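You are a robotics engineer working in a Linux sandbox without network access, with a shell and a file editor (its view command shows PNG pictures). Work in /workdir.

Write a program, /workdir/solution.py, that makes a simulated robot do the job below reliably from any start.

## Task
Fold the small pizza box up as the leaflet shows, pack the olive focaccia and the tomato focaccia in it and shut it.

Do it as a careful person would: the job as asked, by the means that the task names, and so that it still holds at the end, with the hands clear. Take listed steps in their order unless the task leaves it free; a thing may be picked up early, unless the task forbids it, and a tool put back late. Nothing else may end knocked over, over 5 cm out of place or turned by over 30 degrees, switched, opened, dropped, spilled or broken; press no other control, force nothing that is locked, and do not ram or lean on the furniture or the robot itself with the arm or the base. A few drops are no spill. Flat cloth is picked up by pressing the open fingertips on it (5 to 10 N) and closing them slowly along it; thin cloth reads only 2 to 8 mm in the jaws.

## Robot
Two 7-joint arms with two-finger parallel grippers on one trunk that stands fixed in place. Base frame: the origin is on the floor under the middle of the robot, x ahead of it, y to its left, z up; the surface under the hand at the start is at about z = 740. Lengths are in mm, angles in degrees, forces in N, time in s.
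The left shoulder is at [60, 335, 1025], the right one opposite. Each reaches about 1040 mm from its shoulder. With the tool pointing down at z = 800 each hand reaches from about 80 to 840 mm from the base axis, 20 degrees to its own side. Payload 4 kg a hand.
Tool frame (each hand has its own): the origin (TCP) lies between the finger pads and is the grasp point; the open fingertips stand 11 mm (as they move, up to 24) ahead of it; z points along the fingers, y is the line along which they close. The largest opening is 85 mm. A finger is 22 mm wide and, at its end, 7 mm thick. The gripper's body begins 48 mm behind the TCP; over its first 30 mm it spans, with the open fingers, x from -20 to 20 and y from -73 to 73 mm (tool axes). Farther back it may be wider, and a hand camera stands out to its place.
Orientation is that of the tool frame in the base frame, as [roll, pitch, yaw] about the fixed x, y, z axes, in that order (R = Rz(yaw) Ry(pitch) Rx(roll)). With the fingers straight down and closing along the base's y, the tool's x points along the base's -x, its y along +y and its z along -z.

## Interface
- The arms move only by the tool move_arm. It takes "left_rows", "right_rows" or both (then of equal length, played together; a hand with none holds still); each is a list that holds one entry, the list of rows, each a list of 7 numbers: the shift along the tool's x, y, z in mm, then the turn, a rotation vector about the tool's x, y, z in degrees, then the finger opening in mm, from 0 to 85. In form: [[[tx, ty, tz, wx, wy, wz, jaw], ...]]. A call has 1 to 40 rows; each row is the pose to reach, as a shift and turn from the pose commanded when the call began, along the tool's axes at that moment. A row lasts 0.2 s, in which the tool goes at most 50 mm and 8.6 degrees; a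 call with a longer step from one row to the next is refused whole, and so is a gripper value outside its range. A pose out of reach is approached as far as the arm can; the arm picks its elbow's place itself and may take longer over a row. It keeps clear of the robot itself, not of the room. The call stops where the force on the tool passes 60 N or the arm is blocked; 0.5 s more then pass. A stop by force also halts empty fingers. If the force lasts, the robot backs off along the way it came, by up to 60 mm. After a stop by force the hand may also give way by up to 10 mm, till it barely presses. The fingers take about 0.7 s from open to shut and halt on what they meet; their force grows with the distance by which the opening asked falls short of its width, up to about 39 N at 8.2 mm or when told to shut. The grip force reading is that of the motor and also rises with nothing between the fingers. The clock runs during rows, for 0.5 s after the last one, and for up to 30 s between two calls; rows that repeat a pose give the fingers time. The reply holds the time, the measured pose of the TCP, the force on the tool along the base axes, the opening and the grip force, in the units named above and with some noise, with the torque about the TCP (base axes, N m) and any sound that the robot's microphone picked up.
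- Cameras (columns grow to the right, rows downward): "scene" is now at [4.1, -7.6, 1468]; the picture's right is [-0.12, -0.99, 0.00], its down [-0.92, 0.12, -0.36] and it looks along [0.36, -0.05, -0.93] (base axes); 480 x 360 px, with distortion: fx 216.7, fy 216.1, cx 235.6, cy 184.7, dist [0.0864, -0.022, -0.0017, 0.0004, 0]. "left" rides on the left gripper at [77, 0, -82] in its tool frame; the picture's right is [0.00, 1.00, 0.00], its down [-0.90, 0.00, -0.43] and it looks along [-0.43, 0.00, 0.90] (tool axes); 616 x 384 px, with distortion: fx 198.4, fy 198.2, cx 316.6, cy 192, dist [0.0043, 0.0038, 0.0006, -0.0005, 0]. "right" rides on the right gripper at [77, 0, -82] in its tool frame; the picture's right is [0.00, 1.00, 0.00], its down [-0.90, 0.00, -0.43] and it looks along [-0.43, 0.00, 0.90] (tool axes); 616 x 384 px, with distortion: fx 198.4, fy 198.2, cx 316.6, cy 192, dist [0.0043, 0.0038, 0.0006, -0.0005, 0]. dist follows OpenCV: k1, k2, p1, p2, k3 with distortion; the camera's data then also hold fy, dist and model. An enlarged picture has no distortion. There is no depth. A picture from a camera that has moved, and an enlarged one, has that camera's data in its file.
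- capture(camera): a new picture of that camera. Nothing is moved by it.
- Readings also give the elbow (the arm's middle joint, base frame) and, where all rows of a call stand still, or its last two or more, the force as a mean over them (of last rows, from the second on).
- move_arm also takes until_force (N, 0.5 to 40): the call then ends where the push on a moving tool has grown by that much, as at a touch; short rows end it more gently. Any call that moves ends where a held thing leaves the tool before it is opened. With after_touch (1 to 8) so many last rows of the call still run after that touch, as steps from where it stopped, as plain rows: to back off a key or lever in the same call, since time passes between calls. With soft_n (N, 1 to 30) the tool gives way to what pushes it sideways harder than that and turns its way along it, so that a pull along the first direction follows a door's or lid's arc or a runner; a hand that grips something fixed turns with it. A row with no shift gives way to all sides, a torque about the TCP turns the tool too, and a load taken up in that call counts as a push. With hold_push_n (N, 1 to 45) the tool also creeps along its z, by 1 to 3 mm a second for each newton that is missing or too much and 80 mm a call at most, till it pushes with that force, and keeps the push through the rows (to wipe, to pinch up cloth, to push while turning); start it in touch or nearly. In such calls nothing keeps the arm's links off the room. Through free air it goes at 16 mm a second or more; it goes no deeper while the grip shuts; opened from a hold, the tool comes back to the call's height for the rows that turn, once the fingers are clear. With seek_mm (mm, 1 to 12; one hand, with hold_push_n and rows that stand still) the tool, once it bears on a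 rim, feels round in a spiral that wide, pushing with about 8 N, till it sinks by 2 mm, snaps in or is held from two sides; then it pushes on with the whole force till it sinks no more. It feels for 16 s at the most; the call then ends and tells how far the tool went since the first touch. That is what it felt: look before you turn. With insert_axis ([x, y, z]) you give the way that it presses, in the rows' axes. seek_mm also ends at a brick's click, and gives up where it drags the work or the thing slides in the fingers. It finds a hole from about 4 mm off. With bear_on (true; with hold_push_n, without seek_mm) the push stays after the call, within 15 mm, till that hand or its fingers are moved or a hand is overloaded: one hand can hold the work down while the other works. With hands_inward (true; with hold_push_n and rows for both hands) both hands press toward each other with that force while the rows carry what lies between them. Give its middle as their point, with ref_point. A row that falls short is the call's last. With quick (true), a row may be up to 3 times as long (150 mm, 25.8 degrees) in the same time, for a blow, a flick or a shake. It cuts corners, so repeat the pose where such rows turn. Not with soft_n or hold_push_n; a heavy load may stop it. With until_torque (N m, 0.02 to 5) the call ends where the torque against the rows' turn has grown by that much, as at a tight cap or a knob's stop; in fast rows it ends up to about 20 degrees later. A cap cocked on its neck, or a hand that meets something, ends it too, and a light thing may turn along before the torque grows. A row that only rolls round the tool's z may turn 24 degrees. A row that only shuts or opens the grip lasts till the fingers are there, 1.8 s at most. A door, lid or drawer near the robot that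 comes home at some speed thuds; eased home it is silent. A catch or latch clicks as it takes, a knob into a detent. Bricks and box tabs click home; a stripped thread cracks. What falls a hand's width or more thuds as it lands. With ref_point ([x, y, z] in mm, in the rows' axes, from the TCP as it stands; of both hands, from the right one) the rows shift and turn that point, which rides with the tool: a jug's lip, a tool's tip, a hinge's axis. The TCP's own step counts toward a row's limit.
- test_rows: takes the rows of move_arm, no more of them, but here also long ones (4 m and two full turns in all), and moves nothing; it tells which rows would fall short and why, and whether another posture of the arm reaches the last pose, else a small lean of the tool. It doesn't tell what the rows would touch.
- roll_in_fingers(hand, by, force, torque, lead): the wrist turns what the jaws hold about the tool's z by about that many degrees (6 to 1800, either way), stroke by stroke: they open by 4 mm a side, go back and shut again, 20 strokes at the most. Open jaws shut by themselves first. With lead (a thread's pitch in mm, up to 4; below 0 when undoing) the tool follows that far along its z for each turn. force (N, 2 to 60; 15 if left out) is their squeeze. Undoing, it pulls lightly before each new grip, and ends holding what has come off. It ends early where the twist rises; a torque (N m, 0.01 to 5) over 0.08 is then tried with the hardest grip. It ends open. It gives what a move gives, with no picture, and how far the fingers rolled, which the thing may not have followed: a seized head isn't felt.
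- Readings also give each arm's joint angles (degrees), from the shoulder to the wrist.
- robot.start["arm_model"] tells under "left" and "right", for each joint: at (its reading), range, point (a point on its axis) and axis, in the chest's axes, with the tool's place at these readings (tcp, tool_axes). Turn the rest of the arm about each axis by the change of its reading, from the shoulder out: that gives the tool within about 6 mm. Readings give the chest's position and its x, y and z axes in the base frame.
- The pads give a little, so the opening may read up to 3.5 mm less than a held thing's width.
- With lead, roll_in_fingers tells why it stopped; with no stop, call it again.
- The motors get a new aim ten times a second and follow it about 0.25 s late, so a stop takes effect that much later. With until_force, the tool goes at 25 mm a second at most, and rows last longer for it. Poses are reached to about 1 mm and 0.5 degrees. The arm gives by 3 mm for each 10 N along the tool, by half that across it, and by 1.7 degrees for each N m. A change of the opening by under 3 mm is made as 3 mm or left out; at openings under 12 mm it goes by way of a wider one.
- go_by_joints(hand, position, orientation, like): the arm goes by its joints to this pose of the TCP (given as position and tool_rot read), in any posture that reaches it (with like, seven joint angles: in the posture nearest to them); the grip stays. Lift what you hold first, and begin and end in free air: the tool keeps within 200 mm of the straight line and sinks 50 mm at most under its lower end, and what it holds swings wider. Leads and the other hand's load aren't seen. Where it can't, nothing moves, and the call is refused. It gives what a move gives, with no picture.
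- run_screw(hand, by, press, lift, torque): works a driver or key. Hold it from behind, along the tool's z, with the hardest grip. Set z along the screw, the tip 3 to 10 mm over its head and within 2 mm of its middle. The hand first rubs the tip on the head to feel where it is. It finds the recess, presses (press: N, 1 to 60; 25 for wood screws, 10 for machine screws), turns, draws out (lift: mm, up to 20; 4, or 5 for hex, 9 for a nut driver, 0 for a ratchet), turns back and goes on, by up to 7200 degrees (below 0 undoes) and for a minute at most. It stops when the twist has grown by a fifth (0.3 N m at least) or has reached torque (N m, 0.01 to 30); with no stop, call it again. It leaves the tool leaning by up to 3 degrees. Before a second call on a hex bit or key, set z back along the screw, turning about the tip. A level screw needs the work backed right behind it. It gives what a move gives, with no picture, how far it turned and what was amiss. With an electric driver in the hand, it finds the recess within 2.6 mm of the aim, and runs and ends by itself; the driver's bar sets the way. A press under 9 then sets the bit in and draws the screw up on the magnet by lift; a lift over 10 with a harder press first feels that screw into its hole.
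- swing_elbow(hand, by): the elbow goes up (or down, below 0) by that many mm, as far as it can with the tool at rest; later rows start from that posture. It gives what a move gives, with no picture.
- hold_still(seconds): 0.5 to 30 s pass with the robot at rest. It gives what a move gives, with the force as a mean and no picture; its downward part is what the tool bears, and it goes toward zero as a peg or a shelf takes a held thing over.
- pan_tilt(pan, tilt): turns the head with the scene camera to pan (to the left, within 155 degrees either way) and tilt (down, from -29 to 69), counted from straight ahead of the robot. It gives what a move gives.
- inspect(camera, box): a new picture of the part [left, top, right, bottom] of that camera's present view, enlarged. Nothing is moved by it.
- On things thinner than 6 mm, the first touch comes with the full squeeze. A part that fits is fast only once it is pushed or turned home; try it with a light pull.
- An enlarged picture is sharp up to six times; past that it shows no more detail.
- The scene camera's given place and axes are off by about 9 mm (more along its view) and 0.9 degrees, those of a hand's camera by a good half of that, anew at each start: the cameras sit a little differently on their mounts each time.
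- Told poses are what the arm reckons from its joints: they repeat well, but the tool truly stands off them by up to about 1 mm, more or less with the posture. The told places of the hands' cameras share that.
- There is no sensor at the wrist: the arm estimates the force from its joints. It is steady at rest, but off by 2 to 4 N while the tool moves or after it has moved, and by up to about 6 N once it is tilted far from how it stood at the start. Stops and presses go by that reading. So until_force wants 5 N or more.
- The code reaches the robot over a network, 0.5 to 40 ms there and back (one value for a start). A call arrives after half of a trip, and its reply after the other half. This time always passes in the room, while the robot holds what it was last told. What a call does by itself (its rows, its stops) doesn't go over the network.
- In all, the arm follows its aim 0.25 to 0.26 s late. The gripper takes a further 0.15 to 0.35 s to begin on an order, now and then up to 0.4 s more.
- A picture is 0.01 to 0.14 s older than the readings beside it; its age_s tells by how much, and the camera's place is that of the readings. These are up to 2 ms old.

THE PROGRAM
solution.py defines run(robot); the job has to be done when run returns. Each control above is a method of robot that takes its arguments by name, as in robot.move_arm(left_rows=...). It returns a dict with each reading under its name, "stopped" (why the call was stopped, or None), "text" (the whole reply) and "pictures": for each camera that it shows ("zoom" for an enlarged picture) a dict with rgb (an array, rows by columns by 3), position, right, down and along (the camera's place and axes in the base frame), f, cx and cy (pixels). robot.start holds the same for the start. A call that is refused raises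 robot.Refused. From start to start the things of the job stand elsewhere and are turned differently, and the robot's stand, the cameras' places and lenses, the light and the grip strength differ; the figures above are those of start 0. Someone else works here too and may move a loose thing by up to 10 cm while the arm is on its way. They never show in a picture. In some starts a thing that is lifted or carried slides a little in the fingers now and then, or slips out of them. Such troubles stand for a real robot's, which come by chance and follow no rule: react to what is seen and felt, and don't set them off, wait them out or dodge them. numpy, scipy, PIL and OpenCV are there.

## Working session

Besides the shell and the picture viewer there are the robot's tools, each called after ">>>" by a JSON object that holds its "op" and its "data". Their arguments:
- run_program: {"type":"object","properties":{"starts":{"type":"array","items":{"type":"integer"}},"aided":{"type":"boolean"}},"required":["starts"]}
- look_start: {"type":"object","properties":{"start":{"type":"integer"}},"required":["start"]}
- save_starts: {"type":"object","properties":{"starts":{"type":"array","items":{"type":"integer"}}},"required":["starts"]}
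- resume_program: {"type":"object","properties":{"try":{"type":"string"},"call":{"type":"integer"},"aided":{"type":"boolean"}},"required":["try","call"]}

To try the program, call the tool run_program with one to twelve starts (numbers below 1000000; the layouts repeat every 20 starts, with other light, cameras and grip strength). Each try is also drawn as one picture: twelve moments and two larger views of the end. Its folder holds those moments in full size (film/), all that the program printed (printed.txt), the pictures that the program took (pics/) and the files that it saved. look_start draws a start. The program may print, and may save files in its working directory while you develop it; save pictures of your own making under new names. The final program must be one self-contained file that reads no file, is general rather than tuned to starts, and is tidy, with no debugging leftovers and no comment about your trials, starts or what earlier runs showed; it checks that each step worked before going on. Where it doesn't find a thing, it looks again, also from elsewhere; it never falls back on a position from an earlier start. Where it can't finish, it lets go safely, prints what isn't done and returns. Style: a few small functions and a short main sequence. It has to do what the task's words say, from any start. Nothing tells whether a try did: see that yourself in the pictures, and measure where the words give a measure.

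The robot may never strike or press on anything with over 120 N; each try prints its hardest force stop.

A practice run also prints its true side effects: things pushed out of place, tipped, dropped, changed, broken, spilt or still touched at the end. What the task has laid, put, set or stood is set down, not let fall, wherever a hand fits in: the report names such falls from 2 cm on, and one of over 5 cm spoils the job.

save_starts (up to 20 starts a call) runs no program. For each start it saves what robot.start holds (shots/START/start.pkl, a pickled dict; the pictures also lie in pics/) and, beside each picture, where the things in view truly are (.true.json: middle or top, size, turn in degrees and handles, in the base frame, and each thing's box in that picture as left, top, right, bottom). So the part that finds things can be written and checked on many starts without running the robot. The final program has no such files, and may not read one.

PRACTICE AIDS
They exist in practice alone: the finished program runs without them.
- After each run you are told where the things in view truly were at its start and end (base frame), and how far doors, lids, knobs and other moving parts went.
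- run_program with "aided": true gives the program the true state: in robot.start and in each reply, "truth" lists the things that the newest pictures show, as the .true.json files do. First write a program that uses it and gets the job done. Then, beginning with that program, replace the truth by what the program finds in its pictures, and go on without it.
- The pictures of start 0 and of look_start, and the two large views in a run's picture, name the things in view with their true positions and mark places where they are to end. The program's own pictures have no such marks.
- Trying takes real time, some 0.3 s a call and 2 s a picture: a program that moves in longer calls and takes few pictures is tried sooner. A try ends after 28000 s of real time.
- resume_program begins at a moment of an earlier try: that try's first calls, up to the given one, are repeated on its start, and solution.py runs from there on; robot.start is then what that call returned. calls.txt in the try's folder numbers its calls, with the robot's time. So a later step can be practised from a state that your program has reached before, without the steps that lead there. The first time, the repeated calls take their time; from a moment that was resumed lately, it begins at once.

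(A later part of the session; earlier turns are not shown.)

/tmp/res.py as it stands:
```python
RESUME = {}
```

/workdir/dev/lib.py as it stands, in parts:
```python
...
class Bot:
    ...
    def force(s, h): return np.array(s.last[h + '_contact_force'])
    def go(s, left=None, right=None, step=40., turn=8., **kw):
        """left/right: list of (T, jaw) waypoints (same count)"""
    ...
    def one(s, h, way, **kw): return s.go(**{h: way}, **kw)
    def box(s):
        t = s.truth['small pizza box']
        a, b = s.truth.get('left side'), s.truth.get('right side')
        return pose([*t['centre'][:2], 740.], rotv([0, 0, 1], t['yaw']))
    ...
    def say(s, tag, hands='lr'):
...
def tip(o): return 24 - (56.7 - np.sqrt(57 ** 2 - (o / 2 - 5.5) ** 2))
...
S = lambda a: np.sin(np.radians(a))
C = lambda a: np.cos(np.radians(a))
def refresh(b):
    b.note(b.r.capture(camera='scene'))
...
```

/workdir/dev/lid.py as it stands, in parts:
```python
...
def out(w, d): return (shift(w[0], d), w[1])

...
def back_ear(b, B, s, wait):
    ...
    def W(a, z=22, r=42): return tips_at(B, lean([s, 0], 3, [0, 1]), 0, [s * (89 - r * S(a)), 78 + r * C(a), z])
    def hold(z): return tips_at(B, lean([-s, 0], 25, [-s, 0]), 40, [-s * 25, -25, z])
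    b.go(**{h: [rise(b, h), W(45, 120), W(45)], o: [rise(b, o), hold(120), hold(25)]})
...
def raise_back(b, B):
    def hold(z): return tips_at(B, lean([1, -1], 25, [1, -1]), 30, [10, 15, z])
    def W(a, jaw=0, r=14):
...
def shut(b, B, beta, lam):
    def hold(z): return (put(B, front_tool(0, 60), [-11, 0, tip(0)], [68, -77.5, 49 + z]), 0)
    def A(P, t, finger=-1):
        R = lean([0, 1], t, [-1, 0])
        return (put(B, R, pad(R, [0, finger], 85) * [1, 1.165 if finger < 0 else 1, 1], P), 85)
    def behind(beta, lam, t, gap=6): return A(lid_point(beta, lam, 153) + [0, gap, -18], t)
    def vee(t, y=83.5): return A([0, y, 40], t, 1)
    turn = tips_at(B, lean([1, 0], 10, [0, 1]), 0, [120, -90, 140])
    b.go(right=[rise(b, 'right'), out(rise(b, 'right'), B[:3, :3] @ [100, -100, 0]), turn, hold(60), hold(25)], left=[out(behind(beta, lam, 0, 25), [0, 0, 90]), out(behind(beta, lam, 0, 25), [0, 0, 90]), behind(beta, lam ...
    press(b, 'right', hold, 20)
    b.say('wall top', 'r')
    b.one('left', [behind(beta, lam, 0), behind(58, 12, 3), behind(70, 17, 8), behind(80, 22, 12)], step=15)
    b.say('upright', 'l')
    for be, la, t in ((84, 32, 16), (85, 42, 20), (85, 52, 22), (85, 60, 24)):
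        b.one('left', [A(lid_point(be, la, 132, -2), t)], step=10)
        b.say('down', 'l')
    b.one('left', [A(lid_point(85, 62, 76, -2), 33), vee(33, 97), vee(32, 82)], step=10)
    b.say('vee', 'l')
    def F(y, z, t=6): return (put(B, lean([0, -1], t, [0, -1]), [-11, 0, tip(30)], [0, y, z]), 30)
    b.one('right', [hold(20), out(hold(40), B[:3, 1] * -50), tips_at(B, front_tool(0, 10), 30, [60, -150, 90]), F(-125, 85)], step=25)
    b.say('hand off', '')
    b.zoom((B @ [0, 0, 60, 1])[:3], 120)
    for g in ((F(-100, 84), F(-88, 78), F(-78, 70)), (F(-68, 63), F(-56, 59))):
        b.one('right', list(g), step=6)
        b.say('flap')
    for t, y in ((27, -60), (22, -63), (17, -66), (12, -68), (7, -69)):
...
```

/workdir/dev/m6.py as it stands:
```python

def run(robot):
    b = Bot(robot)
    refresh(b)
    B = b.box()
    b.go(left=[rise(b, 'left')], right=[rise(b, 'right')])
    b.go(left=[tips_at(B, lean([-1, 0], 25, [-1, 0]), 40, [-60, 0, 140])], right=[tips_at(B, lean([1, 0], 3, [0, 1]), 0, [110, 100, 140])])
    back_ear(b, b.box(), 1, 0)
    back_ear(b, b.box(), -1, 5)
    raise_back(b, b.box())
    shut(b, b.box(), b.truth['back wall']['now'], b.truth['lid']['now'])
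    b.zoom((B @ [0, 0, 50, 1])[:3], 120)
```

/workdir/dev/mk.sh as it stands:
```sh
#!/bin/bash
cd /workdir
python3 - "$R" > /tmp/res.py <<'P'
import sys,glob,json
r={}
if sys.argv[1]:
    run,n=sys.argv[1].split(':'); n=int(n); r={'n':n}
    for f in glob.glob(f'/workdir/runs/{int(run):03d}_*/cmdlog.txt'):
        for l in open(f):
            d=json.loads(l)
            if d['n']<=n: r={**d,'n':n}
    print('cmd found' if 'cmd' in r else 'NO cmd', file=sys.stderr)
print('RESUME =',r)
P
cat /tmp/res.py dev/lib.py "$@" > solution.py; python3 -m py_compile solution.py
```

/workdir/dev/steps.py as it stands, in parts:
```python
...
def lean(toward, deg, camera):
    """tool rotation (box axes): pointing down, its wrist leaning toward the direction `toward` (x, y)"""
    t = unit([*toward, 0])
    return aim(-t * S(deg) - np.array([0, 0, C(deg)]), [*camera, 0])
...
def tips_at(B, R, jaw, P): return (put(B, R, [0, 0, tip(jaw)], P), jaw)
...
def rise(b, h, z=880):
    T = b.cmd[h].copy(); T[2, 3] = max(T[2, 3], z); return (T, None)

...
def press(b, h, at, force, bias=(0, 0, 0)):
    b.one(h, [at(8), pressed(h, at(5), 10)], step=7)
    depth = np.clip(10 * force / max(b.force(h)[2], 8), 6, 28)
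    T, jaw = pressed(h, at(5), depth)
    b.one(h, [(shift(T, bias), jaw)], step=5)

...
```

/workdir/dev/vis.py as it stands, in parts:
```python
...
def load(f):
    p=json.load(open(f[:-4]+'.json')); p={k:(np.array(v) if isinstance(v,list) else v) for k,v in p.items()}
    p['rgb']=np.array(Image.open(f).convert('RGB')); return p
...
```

>>> {"op": "run_program", "data": {"starts": [8,3,0], "aided": true}}

```text
start 8: the program ran to its end; ended at 61 s after 51 calls; force stops 0; side effects: none; picture: runs/039_start8/film.png
truly, at the start (base frame, mm): small pizza box middle [515.0, 166.0, 741.0], turned -92.0 degrees; olive focaccia middle [566.0, -148.0, 758.0], turned 90.0 degrees; small pizza box inside top [517.0, 166.0, 743.0], turned -92.0 degrees; tomato focaccia middle [562.0, -64.0, 758.0], turned 94.0 degrees; focaccia board middle [564.0, -106.0, 744.0], turned 92.0 degrees; small pizza box left side middle [519.0, 280.0, 741.0], turned to 0.0 degrees (shut 90.0, open 0.0); small pizza box left front ear middle [412.0, 283.0, 741.0], turned to -0.0 degrees (shut 90.0, open 0.0); small pizza box front wall middle [409.0, 170.0, 741.0], turned to -0.0 degrees (shut 90.0, open 0.0); small pizza box wall top middle [381.0, 171.0, 741.0], turned to -0.0 degrees (shut 90.0, open 0.0); small pizza box left back ear middle [625.0, 276.0, 741.0], turned to 0.0 degrees (shut 90.0, open 0.0); small pizza box back wall middle [622.0, 162.0, 741.0], turned to -0.0 degrees (shut 90.0, open 0.0); small pizza box inner wall middle [354.0, 172.0, 741.0], turned to 0.0 degrees (shut 90.0, open 0.0); small pizza box right side middle [511.0, 52.0, 741.0], turned to 0.0 degrees (shut 90.0, open 0.0); small pizza box right front ear middle [404.0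, 56.0, 741.0], turned to -0.0 degrees (shut 90.0, open 0.0); small pizza box right back ear middle [617.0, 49.0, 741.0], turned to 0.0 degrees (shut 90.0, open 0.0); small yellow t-shirt middle [698.0, -411.0, 772.0], its own corners (two of the hem, then the upper outer ends) [[619.0, -415.0, 741.0], [691.0, -407.0, 741.0], [747.0, -509.0, 741.0], [643.0, -334.0, 741.0]], the middle of its top edge [782.0, -434.0, 745.0], 21% lying open
truly, at the end (base frame, mm): small pizza box middle [515.0, 166.0, 741.0], turned -92.0 degrees; olive focaccia middle [566.0, -148.0, 758.0], turned 90.0 degrees; small pizza box inside top [517.0, 166.0, 743.0], turned -92.0 degrees; tomato focaccia middle [563.0, -64.0, 758.0], turned 94.0 degrees; focaccia board middle [564.0, -106.0, 744.0], turned 92.0 degrees; small pizza box right back ear middle [617.0, 49.0, 741.0], turned to 0.0 degrees (shut 90.0, open 0.0); small pizza box right side middle [511.0, 52.0, 741.0], turned to 0.0 degrees (shut 90.0, open 0.0); small pizza box right front ear middle [404.0, 56.0, 741.0], turned to -0.0 degrees (shut 90.0, open 0.0); small pizza box right lid wing middle [722.0, 56.0, 741.0], turned to 0.0 degrees (shut 90.0, open 0.0); small pizza box back wall middle [622.0, 162.0, 741.0], turned to -0.0 degrees (shut 90.0, open 0.0); small pizza box left side middle [519.0, 280.0, 741.0], turned to 0.0 degrees (shut 90.0, open 0.0); small pizza box left front ear middle [412.0, 283.0, 741.0], turned to -0.0 degrees (shut 90.0, open 0.0); small pizza box front wall middle [409.0, 170.0, 741.0], turned to -0.0 degrees (shut 90.0, open 0.0); small pizza box lid middle [722.0, 159.0, 741.0], turned to 0.0 degrees (shut 90.0, open 0.0); small pizza box wall top middle [381.0, 171.0, 741.0],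 turned to -0.0 degrees (shut 90.0, open 0.0); small pizza box left back ear middle [625.0, 276.0, 741.0], turned to 0.0 degrees (shut 90.0, open 0.0)
truly, parts that move: small pizza box left side turns from 90 (shut) to 0 (open) degrees: 0 at the start, 0 to 0 on the way, 0 at the end; small pizza box left front ear turns from 90 (shut) to 0 (open) degrees: -0 at the start, -0 to -0 on the way, -0 at the end; small pizza box front wall turns from 90 (shut) to 0 (open) degrees: -0 at the start, -0 to -0 on the way, -0 at the end; small pizza box wall top turns from 90 (shut) to 0 (open) degrees: -0 at the start, -0 to -0 on the way, -0 at the end; small pizza box left back ear turns from 90 (shut) to 0 (open) degrees: 0 at the start, 0 to 0 on the way, 0 at the end; small pizza box back wall turns from 90 (shut) to 0 (open) degrees: -0 at the start, -0 to -0 on the way, -0 at the end; small pizza box inner wall turns from 90 (shut) to 0 (open) degrees: 0 at the start, 0 to 0 on the way, 0 at the end; small pizza box right side turns from 90 (shut) to 0 (open) degrees: 0 at the start, 0 to 0 on the way, 0 at the end
right [13, 38, -12, 77, 8, 66, -25] 
o 48 (48.4, 0.0) 48.4 0.1 z 758.0 {}
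o 46 (46.4, 0.1) 46.4 0.1 z 758.0 {}
o 45 (45.6, 1.0) 45.6 1.1 z 774.0 {}
o 44 (44.0, 1.1) 44.0 1.1 z 773.0 {}
t 43 (43.6, 1.3) 43.6 1.6 z 772.0 {}
   (left tool)
t 42 (41.6, 2.7) 41.6 2.8 z 773.0 {}
t 40 (41.6, 3.0) 41.6 3.3 z 774.0 {}
t 37 (38.8, 8.2) 38.8 8.1 z 773.0 {}

start 3: the program ran to its end; ended at 65 s after 52 calls; force stops 0; side effects: none; picture: runs/039_start3/film.png
truly, at the start (base frame, mm): small pizza box middle [376.0, 197.0, 741.0], turned -10.0 degrees; olive focaccia middle [340.0, -131.0, 758.0], turned 66.0 degrees; small pizza box inside top [377.0, 199.0, 743.0], turned -10.0 degrees; tomato focaccia middle [371.0, -53.0, 758.0], turned 70.0 degrees; small pizza box right lid wing middle [513.0, 388.0, 741.0], turned to 0.0 degrees (shut 90.0, open 0.0); small pizza box right back ear middle [506.0, 283.0, 741.0], turned to 0.0 degrees (shut 90.0, open 0.0); small pizza box lid middle [411.0, 402.0, 741.0], turned to 0.0 degrees (shut 90.0, open 0.0); small pizza box back wall middle [394.0, 302.0, 741.0], turned to -0.0 degrees (shut 90.0, open 0.0); small pizza box lid flap middle [427.0, 497.0, 741.0], turned to 0.0 degrees (shut 90.0, open 0.0); small pizza box right side middle [489.0, 179.0, 741.0], turned to 0.0 degrees (shut 90.0, open 0.0); focaccia board middle [356.0, -92.0, 744.0], turned 68.0 degrees; small pizza box left lid wing middle [309.0, 422.0, 741.0], turned to 0.0 degrees (shut 90.0, open 0.0); pizza box leaflet middle [740.0, 555.0, 873.0], turned -97.0 degrees; small pizza box left back ear middle [282.0, 320.0, 741.0], turned to 0.0 degrees (shut 90.0, open 0.0); small pizza box right front ear middle [471.0, 73.0, 741.0], turned to -0.0 degrees (shut 90.0, open 0.0); small pizza box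 inner wall middle [350.0, 38.0, 741.0], turned to -0.0 degrees (shut 90.0, open 0.0)
truly, at the end (base frame, mm): small pizza box middle [376.0, 197.0, 741.0], turned -10.0 degrees; olive focaccia middle [340.0, -130.0, 758.0], turned 66.0 degrees; small pizza box inside top [377.0, 199.0, 743.0], turned -10.0 degrees; tomato focaccia middle [372.0, -52.0, 758.0], turned 70.0 degrees; focaccia board middle [356.0, -91.0, 744.0], turned 68.0 degrees; small pizza box inner wall middle [350.0, 38.0, 741.0], turned to -0.0 degrees (shut 90.0, open 0.0); small pizza box wall top middle [354.0, 65.0, 741.0], turned to -0.0 degrees (shut 90.0, open 0.0); small pizza box front wall middle [359.0, 93.0, 741.0], turned to -0.0 degrees (shut 90.0, open 0.0); small pizza box right front ear middle [471.0, 73.0, 741.0], turned to -0.0 degrees (shut 90.0, open 0.0); small pizza box left front ear middle [247.0, 110.0, 741.0], turned to -0.0 degrees (shut 90.0, open 0.0); small pizza box right lid wing middle [513.0, 388.0, 741.0], turned to 0.0 degrees (shut 90.0, open 0.0); small pizza box right back ear middle [506.0, 283.0, 741.0], turned to 0.0 degrees (shut 90.0, open 0.0); small pizza box lid middle [411.0, 402.0, 741.0], turned to 0.0 degrees (shut 90.0, open 0.0); small pizza box right side middle [489.0, 179.0, 741.0], turned to 0.0 degrees (shut 90.0, open 0.0); small pizza box back wall middle [394.0, 302.0, 741.0], turned to -0.0 degrees (shut 90.0, open 0.0); small pizza box lid flap middle [427.0, 497.0, 741.0], turned to 0.0 degrees (shut 90.0, open 0.0)
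truly, parts that move: small pizza box right lid wing turns from 90 (shut) to 0 (open) degrees: 0 at the start, 0 to 0 on the way, 0 at the end; small pizza box right back ear turns from 90 (shut) to 0 (open) degrees: 0 at the start, 0 to 0 on the way, 0 at the end; small pizza box lid turns from 90 (shut) to 0 (open) degrees: 0 at the start, 0 to 0 on the way, 0 at the end; small pizza box back wall turns from 90 (shut) to 0 (open) degrees: -0 at the start, -0 to -0 on the way, -0 at the end; small pizza box lid flap turns from 90 (shut) to 0 (open) degrees: 0 at the start, 0 to 0 on the way, 0 at the end; small pizza box right side turns from 90 (shut) to 0 (open) degrees: 0 at the start, 0 to 0 on the way, 0 at the end; small pizza box left lid wing turns from 90 (shut) to 0 (open) degrees: 0 at the start, 0 to 0 on the way, 0 at the end; small pizza box left back ear turns from 90 (shut) to 0 (open) degrees: 0 at the start, 0 to 0 on the way, 0 at the end
right [48, 14, 16, 116, -5, 50, -53] 
o 48 (48.3, 0.1) 48.3 0.0 z 758.0 {}
o 46 (46.4, 0.1) 46.4 0.0 z 758.0 {}
o 45 (45.6, 1.0) 45.6 0.6 z 765.0 {}
   (left tool)
o 44 (44.3, 0.9) 44.3 0.7 z 772.0 {}
t 43 (42.8, 2.3) 42.8 1.5 z 773.0 {}
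t 42 (42.8, 1.9) 42.8 1.6 z 774.0 {}
   (left tool)
t 40 (39.9, 1.8) 39.9 1.0 z 773.0 {}
t 37 (38.4, 3.9) 38.4 4.0 z 773.0 {}

start 0: the program ran to its end; ended at 59 s after 50 calls; force stops 0; side effects: none; picture: runs/039_start0/film.png
truly, at the start (base frame, mm): small pizza box middle [488.0, 159.0, 741.0], turned -106.0 degrees; olive focaccia middle [357.0, -179.0, 758.0], turned 36.0 degrees; small pizza box inside top [490.0, 159.0, 743.0], turned -106.0 degrees; tomato focaccia middle [423.0, -127.0, 758.0], turned 40.0 degrees; focaccia board middle [390.0, -153.0, 744.0], turned 38.0 degrees; small pizza box front wall middle [386.0, 189.0, 741.0], turned to -0.0 degrees (shut 90.0, open 0.0); small pizza box wall top middle [359.0, 196.0, 741.0], turned to -0.0 degrees (shut 90.0, open 0.0); small pizza box inner wall middle [333.0, 204.0, 741.0], turned to 0.0 degrees (shut 90.0, open 0.0); small pizza box right front ear middle [354.0, 80.0, 741.0], turned to -0.0 degrees (shut 90.0, open 0.0); small pizza box left front ear middle [416.0, 298.0, 741.0], turned to -0.0 degrees (shut 90.0, open 0.0); small pizza box right side middle [457.0, 50.0, 741.0], turned to 0.0 degrees (shut 90.0, open 0.0); small pizza box left side middle [520.0, 269.0, 741.0], turned to 0.0 degrees (shut 90.0, open 0.0); small pizza box back wall middle [591.0, 130.0, 741.0], turned to -0.0 degrees (shut 90.0, open 0.0); small pizza box right back ear middle [559.0, 21.0, 741.0], turned to 0.0 degrees (shut 90.0, open 0.0); small pizza box left back ear middle [621.0, 239.0, 741.0], turned to 0.0 degrees (shut 90.0, open 0.0); small yellow t-shirt middle [648.0, -411.0, 772.0], its own corners (two of the hem, then the upper outer ends) [[569.0, -415.0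, 741.0], [641.0, -407.0, 741.0], [697.0, -509.0, 741.0], [593.0, -334.0, 741.0]], the middle of its top edge [732.0, -434.0, 745.0], 21% lying open
truly, at the end (base frame, mm): small pizza box middle [488.0, 159.0, 741.0], turned -106.0 degrees; olive focaccia middle [357.0, -179.0, 758.0], turned 36.0 degrees; small pizza box inside top [490.0, 159.0, 743.0], turned -106.0 degrees; tomato focaccia middle [423.0, -126.0, 758.0], turned 40.0 degrees; focaccia board middle [390.0, -153.0, 744.0], turned 38.0 degrees; small pizza box right side middle [457.0, 50.0, 741.0], turned to 0.0 degrees (shut 90.0, open 0.0); small pizza box right back ear middle [559.0, 21.0, 741.0], turned to 0.0 degrees (shut 90.0, open 0.0); small pizza box right front ear middle [354.0, 80.0, 741.0], turned to -0.0 degrees (shut 90.0, open 0.0); small pizza box right lid wing middle [662.0, 2.0, 741.0], turned to 0.0 degrees (shut 90.0, open 0.0); small pizza box back wall middle [591.0, 130.0, 741.0], turned to -0.0 degrees (shut 90.0, open 0.0); small pizza box front wall middle [386.0, 189.0, 741.0], turned to -0.0 degrees (shut 90.0, open 0.0); small pizza box wall top middle [359.0, 196.0, 741.0], turned to -0.0 degrees (shut 90.0, open 0.0); small pizza box inner wall middle [333.0, 204.0, 741.0], turned to 0.0 degrees (shut 90.0, open 0.0); small pizza box left front ear middle [416.0, 298.0, 741.0], turned to -0.0 degrees (shut 90.0, open 0.0); small pizza box left side middle [520.0, 269.0, 741.0], turned to 0.0 degrees (shut 90.0, open 0.0); small pizza box lid middle [688.0, 102.0, 741.0], turned to 0.0 degrees (shut 90.0, open 0.0)
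truly, parts that move: small pizza box front wall turns from 90 (shut) to 0 (open) degrees: -0 at the start, -0 to -0 on the way, -0 at the end; small pizza box wall top turns from 90 (shut) to 0 (open) degrees: -0 at the start, -0 to -0 on the way, -0 at the end; small pizza box inner wall turns from 90 (shut) to 0 (open) degrees: 0 at the start, 0 to 0 on the way, 0 at the end; small pizza box right front ear turns from 90 (shut) to 0 (open) degrees: -0 at the start, -0 to -0 on the way, -0 at the end; small pizza box left front ear turns from 90 (shut) to 0 (open) degrees: -0 at the start, -0 to -0 on the way, -0 at the end; small pizza box right side turns from 90 (shut) to 0 (open) degrees: 0 at the start, 0 to 0 on the way, 0 at the end; small pizza box left side turns from 90 (shut) to 0 (open) degrees: 0 at the start, 0 to 0 on the way, 0 at the end; small pizza box back wall turns from 90 (shut) to 0 (open) degrees: -0 at the start, -0 to -0 on the way, -0 at the end
right [83, 26, 77, 119, -30, 58, -45] 
o 48 (48.3, 0.1) 48.3 0.1 z 758.0 {}
o 46 (46.4, 0.1) 46.4 0.0 z 758.0 {}
o 45 (45.6, 1.5) 45.6 0.7 z 773.0 {}
o 44 (42.9, 2.2) 42.9 2.4 z 774.0 {}
t 43 (41.9, 2.5) 41.9 2.4 z 773.0 {}
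t 42 (42.9, 2.2) 42.9 1.5 z 773.0 {}
t 40 (41.3, 3.0) 41.3 2.4 z 773.0 {}
t 37 (39.2, 7.3) 39.2 6.5 z 773.0 {}
```

```bash
cd /workdir; ls -ld --time-style=full-iso runs/039* runs/04* | cut -c25-; for d in runs/039* runs/04*; do tail -1 $d/calls.txt; done
```

```text
 4096 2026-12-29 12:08:29.867432447 +0000 runs/039_start0
 4096 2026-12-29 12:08:37.899432741 +0000 runs/039_start3
 4096 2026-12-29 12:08:31.711432514 +0000 runs/039_start8
50 58.6 s capture
52 64.7 s capture
51 61.1 s capturels: cannot access 'runs/04*': No such file or directory
tail: cannot open 'runs/04*/calls.txt' for reading: No such file or directory
```

```bash
cd /workdir
python3 - <<'E'
s=open('dev/lid.py').read()
s=s.replace("def hold(z): return tips_at(B, lean([1, -1], 25, [1, -1]), 30, [10, 15, z])","def hold(z): return tips_at(B, lean([.35, -1], 22, [1, 0]), 16, [5, 22, z])")
s=s.replace("40, [-s * 25, -25, z])","16, [-s * 25, -5, z])")
old=s[s.index("    turn = tips_at"):s.index("    b.one('left', [behind(beta, lam, 0), ")]
new='''    turn = tips_at(B, lean([1, 0], 10, [0, 1]), 0, [120, -90, 140])
    far = behind(beta, lam, 0, 45)
    b.go(right=[rise(b, 'right'), turn, hold(60), hold(25)], left=[rise(b, 'left', 1010), out(far, [0, 0, 110])])
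    b.say('over wall', '')
    press(b, 'right', hold, 20)
    b.say('wall top', 'r')
    b.one('left', [far])
'''
s=s.replace(old,new)
s=s.replace("        b.say('down', 'l')\n","        b.say('down', 'l')\n        if b.force('left')[2] > 12: return\n")
s+='''
def pack(b, name, x):
    refresh(b); I = np.eye(4); B = b.box()
    t = b.truth[name]; c = t['centre']; a = (t['yaw'] + 90 + 90) % 180 - 90
    def W(z, jaw): return (tips_at(I, lean([1, 0], 0, [C(a), S(a)]), 44, [c[0], c[1], z])[0], jaw)
    def P(z, jaw): return (tips_at(B, lean([1, 0], 0, [0, 1]), 44, [x, 3, z])[0], jaw)
    b.one('right', [rise(b, 'right'), W(850, 66), W(790, 66), W(756, 66)], step=30)
    b.one('right', [W(756, 42)] * 5)
    b.one('right', [W(815, 42), P(75, 42), P(20, 42)], step=20)
    b.one('right', [P(10.5, 42)], step=5)
    b.say('placed', 'r')
    b.one('right', [P(10.5, 52)] * 4); b.one('right', [P(100, 52)], step=20)
    b.say('packed', '')
'''
open('dev/lid.py','w').write(s)
s=open('dev/m6.py').read()
s=s.replace("back_ear(b, b.box(), 1, 0)","back_ear(b, b.box(), 1, 1.5)").replace("-1, 5)","-1, 1.5)")
s=s.replace("    shut(b","    b.go(left=[rise(b, 'left', 1010), out(rise(b, 'left', 1010), [-80, 150, 0])], right=[rise(b, 'right')])\n    pack(b, 'tomato focaccia', -35); pack(b, 'olive focaccia', 35)\n    refresh(b)\n    shut(b")
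open('dev/m6.py','w').write(s)
E
R=37:146 dev/mk.sh dev/steps.py dev/lid.py dev/m6.py
```

```text
cmd found
```

>>> {"op": "resume_program", "data": {"try": "037_start8", "call": 146, "aided": true}}

```text
start 8: the program ran to its end; ended at 455 s after 70 calls; force stops 0; side effects: none; picture: runs/040_start8/film.png
truly, at the start (base frame, mm): small pizza box middle [515.0, 166.0, 741.0], turned -92.0 degrees; olive focaccia middle [566.0, -148.0, 758.0], turned 90.0 degrees; small pizza box inside top [517.0, 166.0, 743.0], turned -92.0 degrees; tomato focaccia middle [562.0, -64.0, 758.0], turned 94.0 degrees; focaccia board middle [564.0, -106.0, 744.0], turned 92.0 degrees; small pizza box left side middle [519.0, 280.0, 741.0], turned to 0.0 degrees (shut 90.0, open 0.0); small pizza box left front ear middle [412.0, 283.0, 741.0], turned to -0.0 degrees (shut 90.0, open 0.0); small pizza box front wall middle [409.0, 170.0, 741.0], turned to -0.0 degrees (shut 90.0, open 0.0); small pizza box wall top middle [381.0, 171.0, 741.0], turned to -0.0 degrees (shut 90.0, open 0.0); small pizza box left back ear middle [625.0, 276.0, 741.0], turned to 0.0 degrees (shut 90.0, open 0.0); small pizza box back wall middle [622.0, 162.0, 741.0], turned to -0.0 degrees (shut 90.0, open 0.0); small pizza box inner wall middle [354.0, 172.0, 741.0], turned to 0.0 degrees (shut 90.0, open 0.0); small pizza box right side middle [511.0, 52.0, 741.0], turned to 0.0 degrees (shut 90.0, open 0.0); small pizza box right front ear middle [404.0, 56.0, 741.0], turned to -0.0 degrees (shut 90.0, open 0.0); small pizza box right back ear middle [617.0, 49.0, 741.0], turned to 0.0 degrees (shut 90.0, open 0.0); small yellow t-shirt middle [698.0, -411.0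, 772.0], its own corners (two of the hem, then the upper outer ends) [[619.0, -415.0, 741.0], [691.0, -407.0, 741.0], [747.0, -509.0, 741.0], [643.0, -334.0, 741.0]], the middle of its top edge [782.0, -434.0, 745.0], 21% lying open
truly, at the end (base frame, mm): small pizza box middle [402.0, 160.0, 741.0], turned -81.0 degrees; small pizza box inside top [404.0, 160.0, 743.0], turned -81.0 degrees; small pizza box wall top middle [324.0, 148.0, 790.0], turned to 90.9 degrees (shut 90.0, open 0.0); small pizza box lid middle [409.0, 161.0, 787.0], turned to 94.8 degrees (shut 90.0, open 0.0); small pizza box inner wall middle [328.0, 148.0, 766.0], turned to 88.4 degrees (shut 90.0, open 0.0); small pizza box lid flap middle [333.0, 149.0, 764.0], turned to 84.8 degrees (shut 90.0, open 0.0); small pizza box front wall middle [321.0, 147.0, 766.0], turned to 89.4 degrees (shut 90.0, open 0.0); small pizza box left front ear middle [315.0, 207.0, 766.0], turned to 89.6 degrees (shut 90.0, open 0.0); small pizza box back wall middle [484.0, 173.0, 766.0], turned to 87.6 degrees (shut 90.0, open 0.0); small pizza box left lid wing middle [394.0, 240.0, 769.0], turned to 103.2 degrees (shut 90.0, open 0.0); small pizza box right lid wing middle [420.0, 78.0, 768.0], turned to 91.5 degrees (shut 90.0, open 0.0); small pizza box right back ear middle [489.0, 112.0, 766.0], turned to 89.8 degrees (shut 90.0, open 0.0); small pizza box left back ear middle [470.0, 233.0, 766.0], turned to 89.4 degrees (shut 90.0, open 0.0); small pizza box right side middle [416.0, 72.0, 766.0], turned to 90.0 degrees (shut 90.0, open 0.0); small pizza box left side middle [388.0, 248.0, 766.0], turned to 89.6 degrees (shut 90.0, open 0.0); focaccia board middle [564.0, -106.0, 744.0], turned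 92.0 degrees
truly, parts that move: small pizza box left side turns from 90 (shut) to 0 (open) degrees: 0 at the start, 0 to 89.6 on the way, 89.6 at the end; small pizza box left front ear turns from 90 (shut) to 0 (open) degrees: -0 at the start, -0 to 89.6 on the way, 89.6 at the end; small pizza box front wall turns from 90 (shut) to 0 (open) degrees: -0 at the start, -0 to 89.4 on the way, 89.4 at the end; small pizza box wall top turns from 90 (shut) to 0 (open) degrees: -0 at the start, -0 to 90.9 on the way, 90.9 at the end; small pizza box left back ear turns from 90 (shut) to 0 (open) degrees: 0 at the start, 0 to 169.9 on the way, 89.4 at the end; small pizza box back wall turns from 90 (shut) to 0 (open) degrees: -0 at the start, -0 to 90.7 on the way, 87.6 at the end; small pizza box inner wall turns from 90 (shut) to 0 (open) degrees: 0 at the start, 0 to 89.3 on the way, 88.4 at the end; small pizza box right side turns from 90 (shut) to 0 (open) degrees: 0 at the start, 0 to 91.6 on the way, 90 at the end
154[ear] box=[404,142,741],-90,0 FW=89 IW=89 LBE=72 LFE=90 LLW=104 LS=89 LF=59 RBE=172 RLW=92 RS=90 WT=90 |r F=[0,1,-1]
155[ear rest] RBE=96
160[ear] box=[404,143,741],-90,0 LBE=170 RBE=95 |l F=[0,1,2]
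161[ear rest] LBE=94
165[pinched 3.2] box=[409,142,741],-90,0 LF=88 |l F=[8,0,1] e=[5,0,3]
166[raise] LF=68 BW=13 L=16 |l F=[5,2,1] e=[2,0,3]
167[raise] BW=26 L=30 LF=47 |l F=[0,2,-1]
168[raise] BW=55 L=27 LF=31 |l F=[1,5,-3]
169[raise] BW=86 LLW=103 L=20 LF=18 |l F=[0,7,-2]
173[back rest] box=[410,142,741],-90,0 BW=42 L=11 LF=44
   (left tool)
180[placed] box=[406,160,741],-81,0 BW=40 L=10 |r F=[-3,-1,-1]
182[packed] 
187[placed]  |r F=[-3,0,10] e=[0,1,6]
189[packed] 
191[over wall] 
193[wall top] box=[406,160,742],-81,0 |r F=[0,0,20] e=[1,2,10]
195[upright] BW=82 IW=88 L=20 WT=91 |l F=[2,1,1]
196[down] BW=91 L=23 |l F=[2,2,1]
197[down] L=34 |l F=[1,0,2]
198[down] L=44 |l F=[2,0,1]
199[down] L=53 |l F=[2,1,2]
200[vee] L=64 |l F=[4,1,1]
201[hand off] box=[405,160,741],-81,0 LF=40
204[flap] BW=86 L=66 LF=71 |l F=[4,1,4] e=[2,0,2] |r F=[-4,0,-2] e=[-2,0,-1]
205[flap] LF=107 |l F=[4,1,5] e=[2,0,3] |r F=[-4,0,-2] e=[-2,-1,-1]
206[tuck] BW=88 L=70 LF=110 |l F=[6,0,5] e=[2,0,2] |r F=[-3,-1,-2]
207[tuck] BW=89 L=74 |l F=[4,2,4] e=[1,0,2] |r F=[-4,-1,-1]
208[tuck] BW=88 L=80 LF=105 |l F=[4,1,6] e=[2,0,2] |r F=[-4,-1,-2]
209[tuck] box=[406,160,741],-81,0 LBE=93 L=84 LF=96 RBE=93 |l F=[5,3,6] e=[2,1,3] |r F=[-6,-2,-2] e=[-2,0,-1]
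210[tuck] box=[402,160,741],-81,0 LBE=89 L=93 LF=87 RBE=90 |l F=[1,0,1] |r F=[-2,-1,0]
211[flap off]  |l F=[1,0,2]
212[left off] 
213[pressed] LS=90 L=95 LF=85 |r F=[-2,-2,11] e=[0,1,5]
214[free] 
215[later]
```

```bash
cd /workdir
cp dev/lid.py dev/lid_040.py; grep -E '^(17[0-9]|18[0-9]) ' runs/040_start8/calls.txt | tr '\n' ';'; ls runs/040_start8/film runs/040_start8/pics
```

```text
170 368.4 s hold_still;171 370.7 s move_arm;172 372.4 s move_arm;173 373.3 s move_arm;174 374.3 s move_arm;175 376.2 s move_arm;176 376.2 s capture;177 380.2 s move_arm;178 382.1 s move_arm;179 386.8 s move_arm;180 387.7 s move_arm;181 389.4 s move_arm;182 391.1 s move_arm;183 391.1 s capture;184 395.0 s move_arm;185 397.3 s move_arm;186 402.3 s move_arm;187 403.2 s move_arm;188 405.8 s move_arm;189 407.4 s move_arm;runs/040_start8/film:
00_309s.png
01_311s.png
02_329s.png
03_348s.png
04_368s.png
05_376s.png
06_391s.png
07_407s.png
08_432s.png
09_432s.png
10_455s.png
11_455s.png

runs/040_start8/pics:
189_scene.json
189_scene.png
221_scene.json
221_scene.png
228_scene.json
228_scene.png
235_scene.json
235_scene.png
248_scene.json
248_scene.png
249_zoom.json
249_zoom.png
263_zoom.json
263_zoom.png
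```

View /workdir/runs/040_start8/film.png

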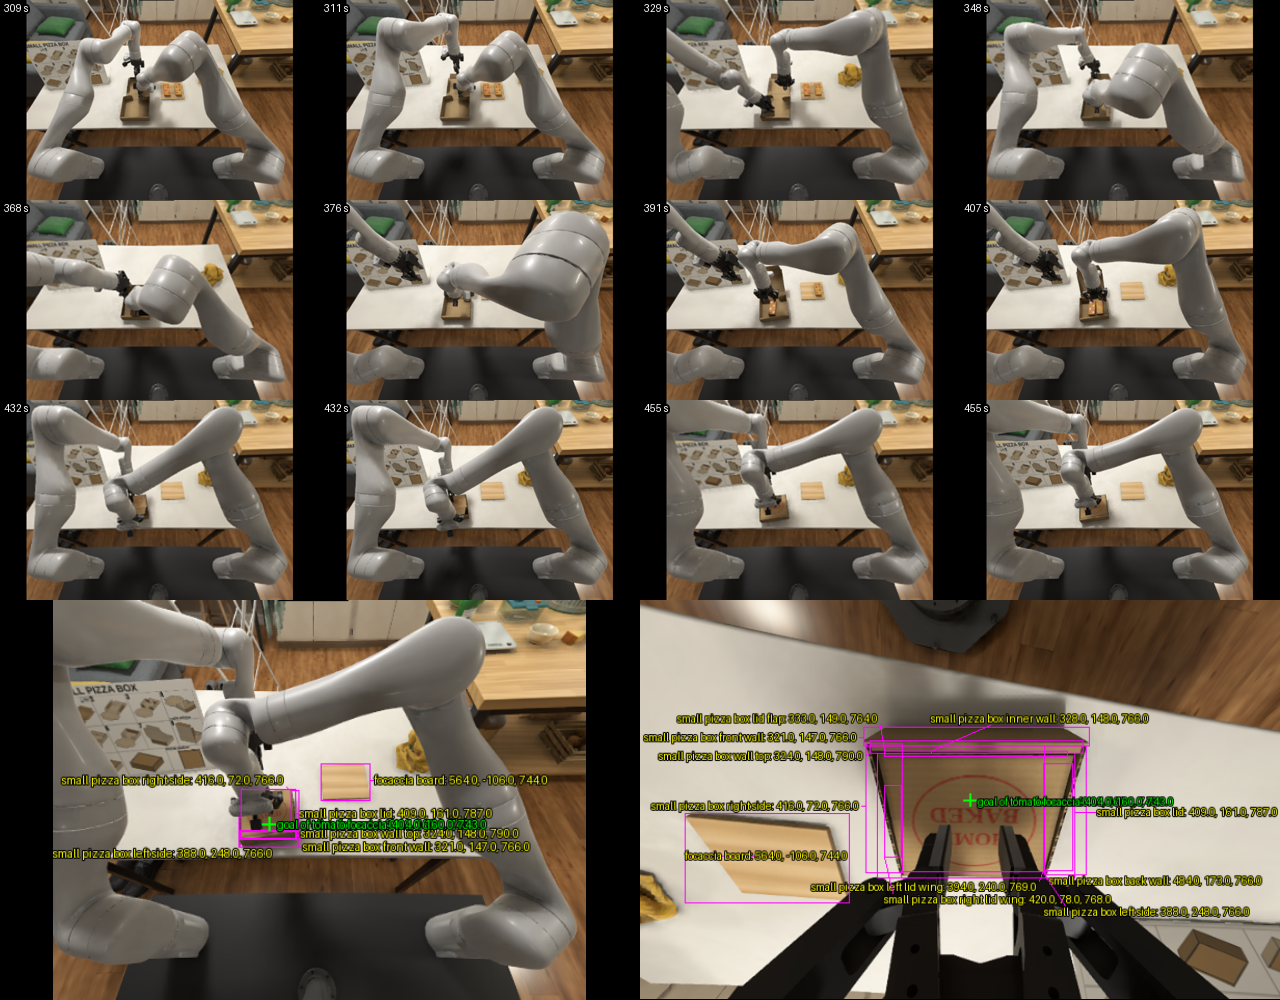

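```bash
cd /workdir; cat dev/vis.py; cat > dev/lay.py <<'E'
import json,glob,numpy as np,cv2
def truth(n):
    d={}
    for f in sorted(glob.glob(f'/workdir/shots/{n}/pics/*.true.json')):
        t=json.load(open(f)); t=t if isinstance(t,list) else t.get('things',t)
        for x in t: d[x['name']]=x
    return d
HALF=[(0,-185),(33,-185),(33,-188),(66,-188),(66,-185),(83.5,-185),(87,-137.5),(127.5,-137.5),(136.5,-118),(138.5,-78),(138.5,78.5),(136,114),(126,134.5),(88,134.5),(91,138),(98.5,142),(109.5,153),(117.5,165),(125.3,182),(125.3,261),(85,277),(79.5,284),(67.5,324.5),(0,324.5)]
OUT=np.array(HALF+[(-x,y) for x,y in HALF[::-1]],float)
def place(P,c,yaw):
    a=np.radians(yaw); return np.array(P)@np.array([[np.cos(a),np.sin(a)],[-np.sin(a),np.cos(a)]])+c[:2]
def rect(t): w,h=np.array(t['size'][:2])/2; return place([(-w,-h),(w,-h),(w,h),(-w,h)],np.array(t['centre']),t['yaw'])
if __name__=='__main__':
    o=np.full((4*250,5*300,3),255,np.uint8)
    for n in range(20):
        d=truth(n); ox,oy=n%5*300,n//5*250
        px=lambda P:np.int32(np.c_[ox+170-P[:,1]*.24,oy+270-P[:,0]*.24])
        b=d['small pizza box']; cv2.polylines(o,[px(place(OUT,np.array(b['centre']),b['yaw']))],True,(30,90,160))
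        for k,c in (('focaccia board',(0,140,0)),('pizza box leaflet',(0,0,255)),('small yellow t-shirt',(0,200,200))):
            if k in d and 'size' in d[k]: cv2.polylines(o,[px(rect(d[k]))],True,c)
        for x in (300,500,700,900): cv2.line(o,*px(np.array([[x,10.],[x,-10]])),(0,0,0))
        cv2.putText(o,str(n),(ox+5,oy+240),0,.6,(0,0,0)); cv2.rectangle(o,(ox,oy),(ox+300,oy+250),(200,200,200))
        l=d.get('pizza box leaflet'); print(n,l and (l['centre'],l['size'],l['yaw'],l['tilt']),[k for k in d if 'pizza' not in k and 'foca' not in k])
    cv2.imwrite('/tmp/m.png',o)
E
python3 dev/lay.py
```

```text
import json, numpy as np, cv2
from PIL import Image
def load(f):
    p=json.load(open(f[:-4]+'.json')); p={k:(np.array(v) if isinstance(v,list) else v) for k,v in p.items()}
    p['rgb']=np.array(Image.open(f).convert('RGB')); return p
def project(p,P):
    d=np.asarray(P,float)-p['position']; z=d@p['along']; x=d@p['right']/z; y=d@p['down']/z
    if p.get('dist') is not None:
        k1,k2,p1,p2,k3=p['dist']; r=x*x+y*y; g=1+k1*r+k2*r*r+k3*r**3
        x,y=x*g+2*p1*x*y+p2*(r+2*x*x), y*g+p1*(r+2*y*y)+2*p2*x*y
    return np.stack([p['cx']+p['f']*x,p['cy']+p.get('fy',p['f'])*y],-1)
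def rect(p,c,yaw,xr,yr,s,z=743):
    X,Y=np.meshgrid(np.arange(xr[0],xr[1],1/s),np.arange(yr[1],yr[0],-1/s)); a=np.radians(yaw)
    P=np.stack([c[0]+X*np.cos(a)-Y*np.sin(a),c[1]+X*np.sin(a)+Y*np.cos(a),np.full_like(X,z)],-1)
    uv=project(p,P).astype(np.float32)
    return cv2.remap(p['rgb'],uv[...,0],uv[...,1],cv2.INTER_CUBIC)
0 None ['small yellow t-shirt']
1 None []
2 None []
3 ([740.0, 555.0, 873.0], [420.0, 193.0, 265.0], -97.0, 0) []
4 None []
5 None []
6 ([631.0, 670.0, 873.0], [420.0, 193.0, 265.0], -91.0, 0) []
7 None []
8 None ['small yellow t-shirt']
9 ([751.0, 602.0, 873.0], [420.0, 193.0, 265.0], -85.0, 0) []
10 None []
11 None ['small yellow t-shirt']
12 None []
13 None []
14 None []
15 None []
16 ([706.0, 660.0, 873.0], [420.0, 193.0, 265.0], -89.0, 0) []
17 None ['small yellow t-shirt']
18 None []
19 ([704.0, 634.0, 873.0], [420.0, 193.0, 265.0], -91.0, 0) []
```

View /tmp/m.png

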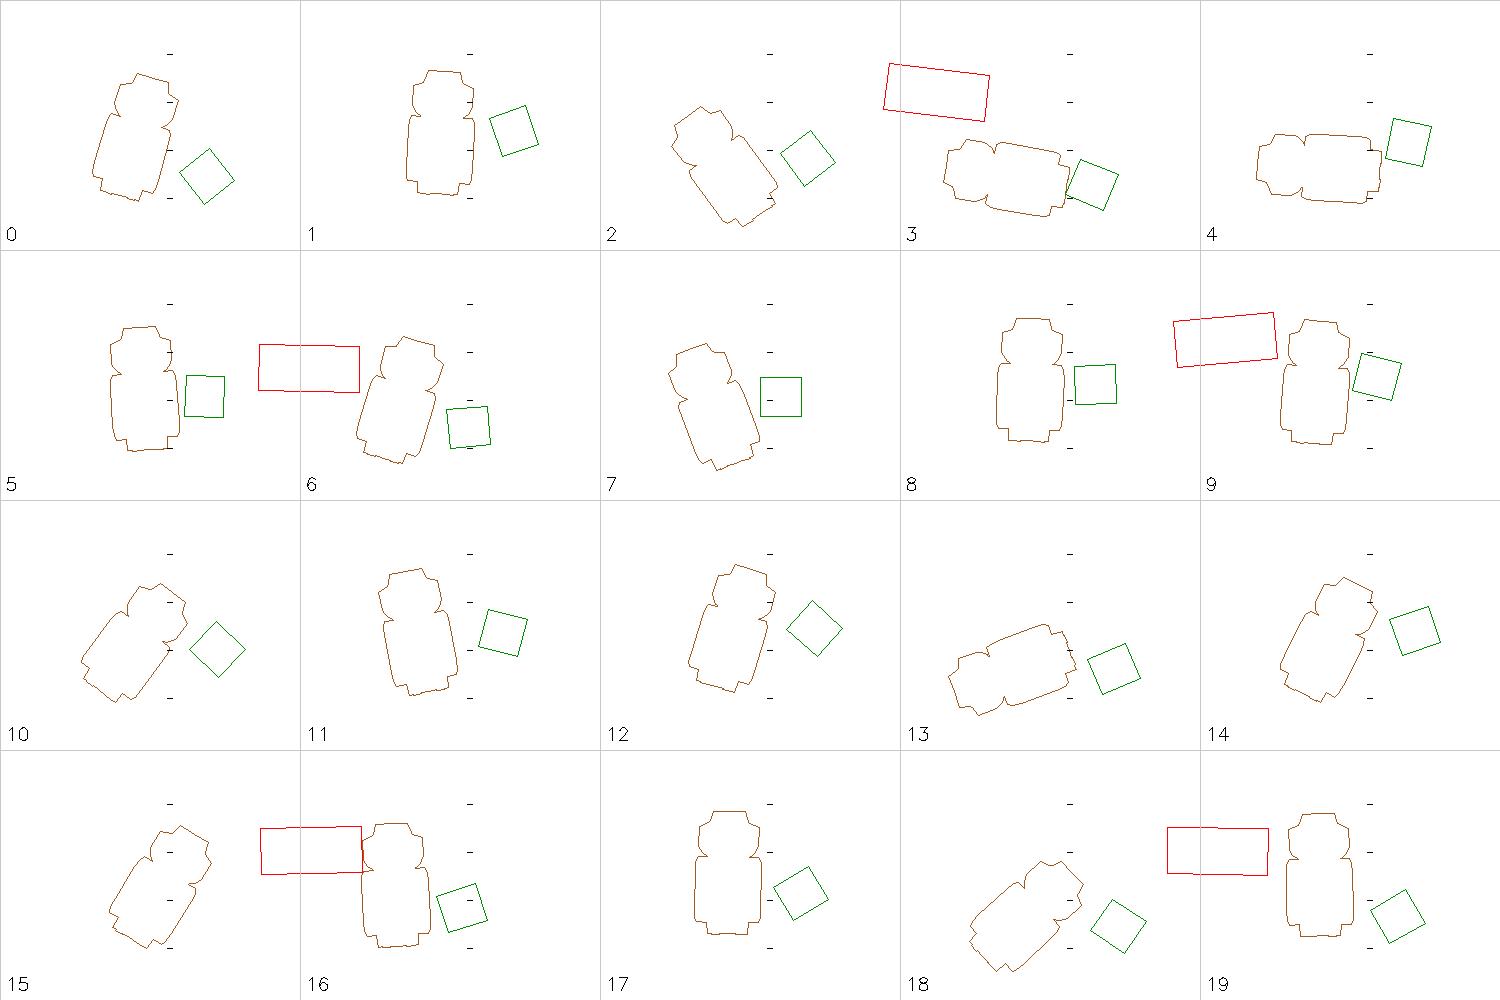

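```bash
cd /workdir; cat > /tmp/a.py <<'E'
import sys; sys.path.insert(0,'dev')
from vis import *; import glob
o=[]
for n in range(20):
    p=load(glob.glob(f'shots/{n}/pics/*scene.png')[0])
    im=rect(p,(0,0),-90,(-850,350),(150,1100),.27,741); cv2.putText(im,str(n),(3,250),0,.6,(255,0,0),2); o.append(im)
Image.fromarray(np.vstack([np.hstack(o[i:i+5]) for i in range(0,20,5)])).save('/tmp/m.png')
E
python3 /tmp/a.py
```

```text
(no output)
```

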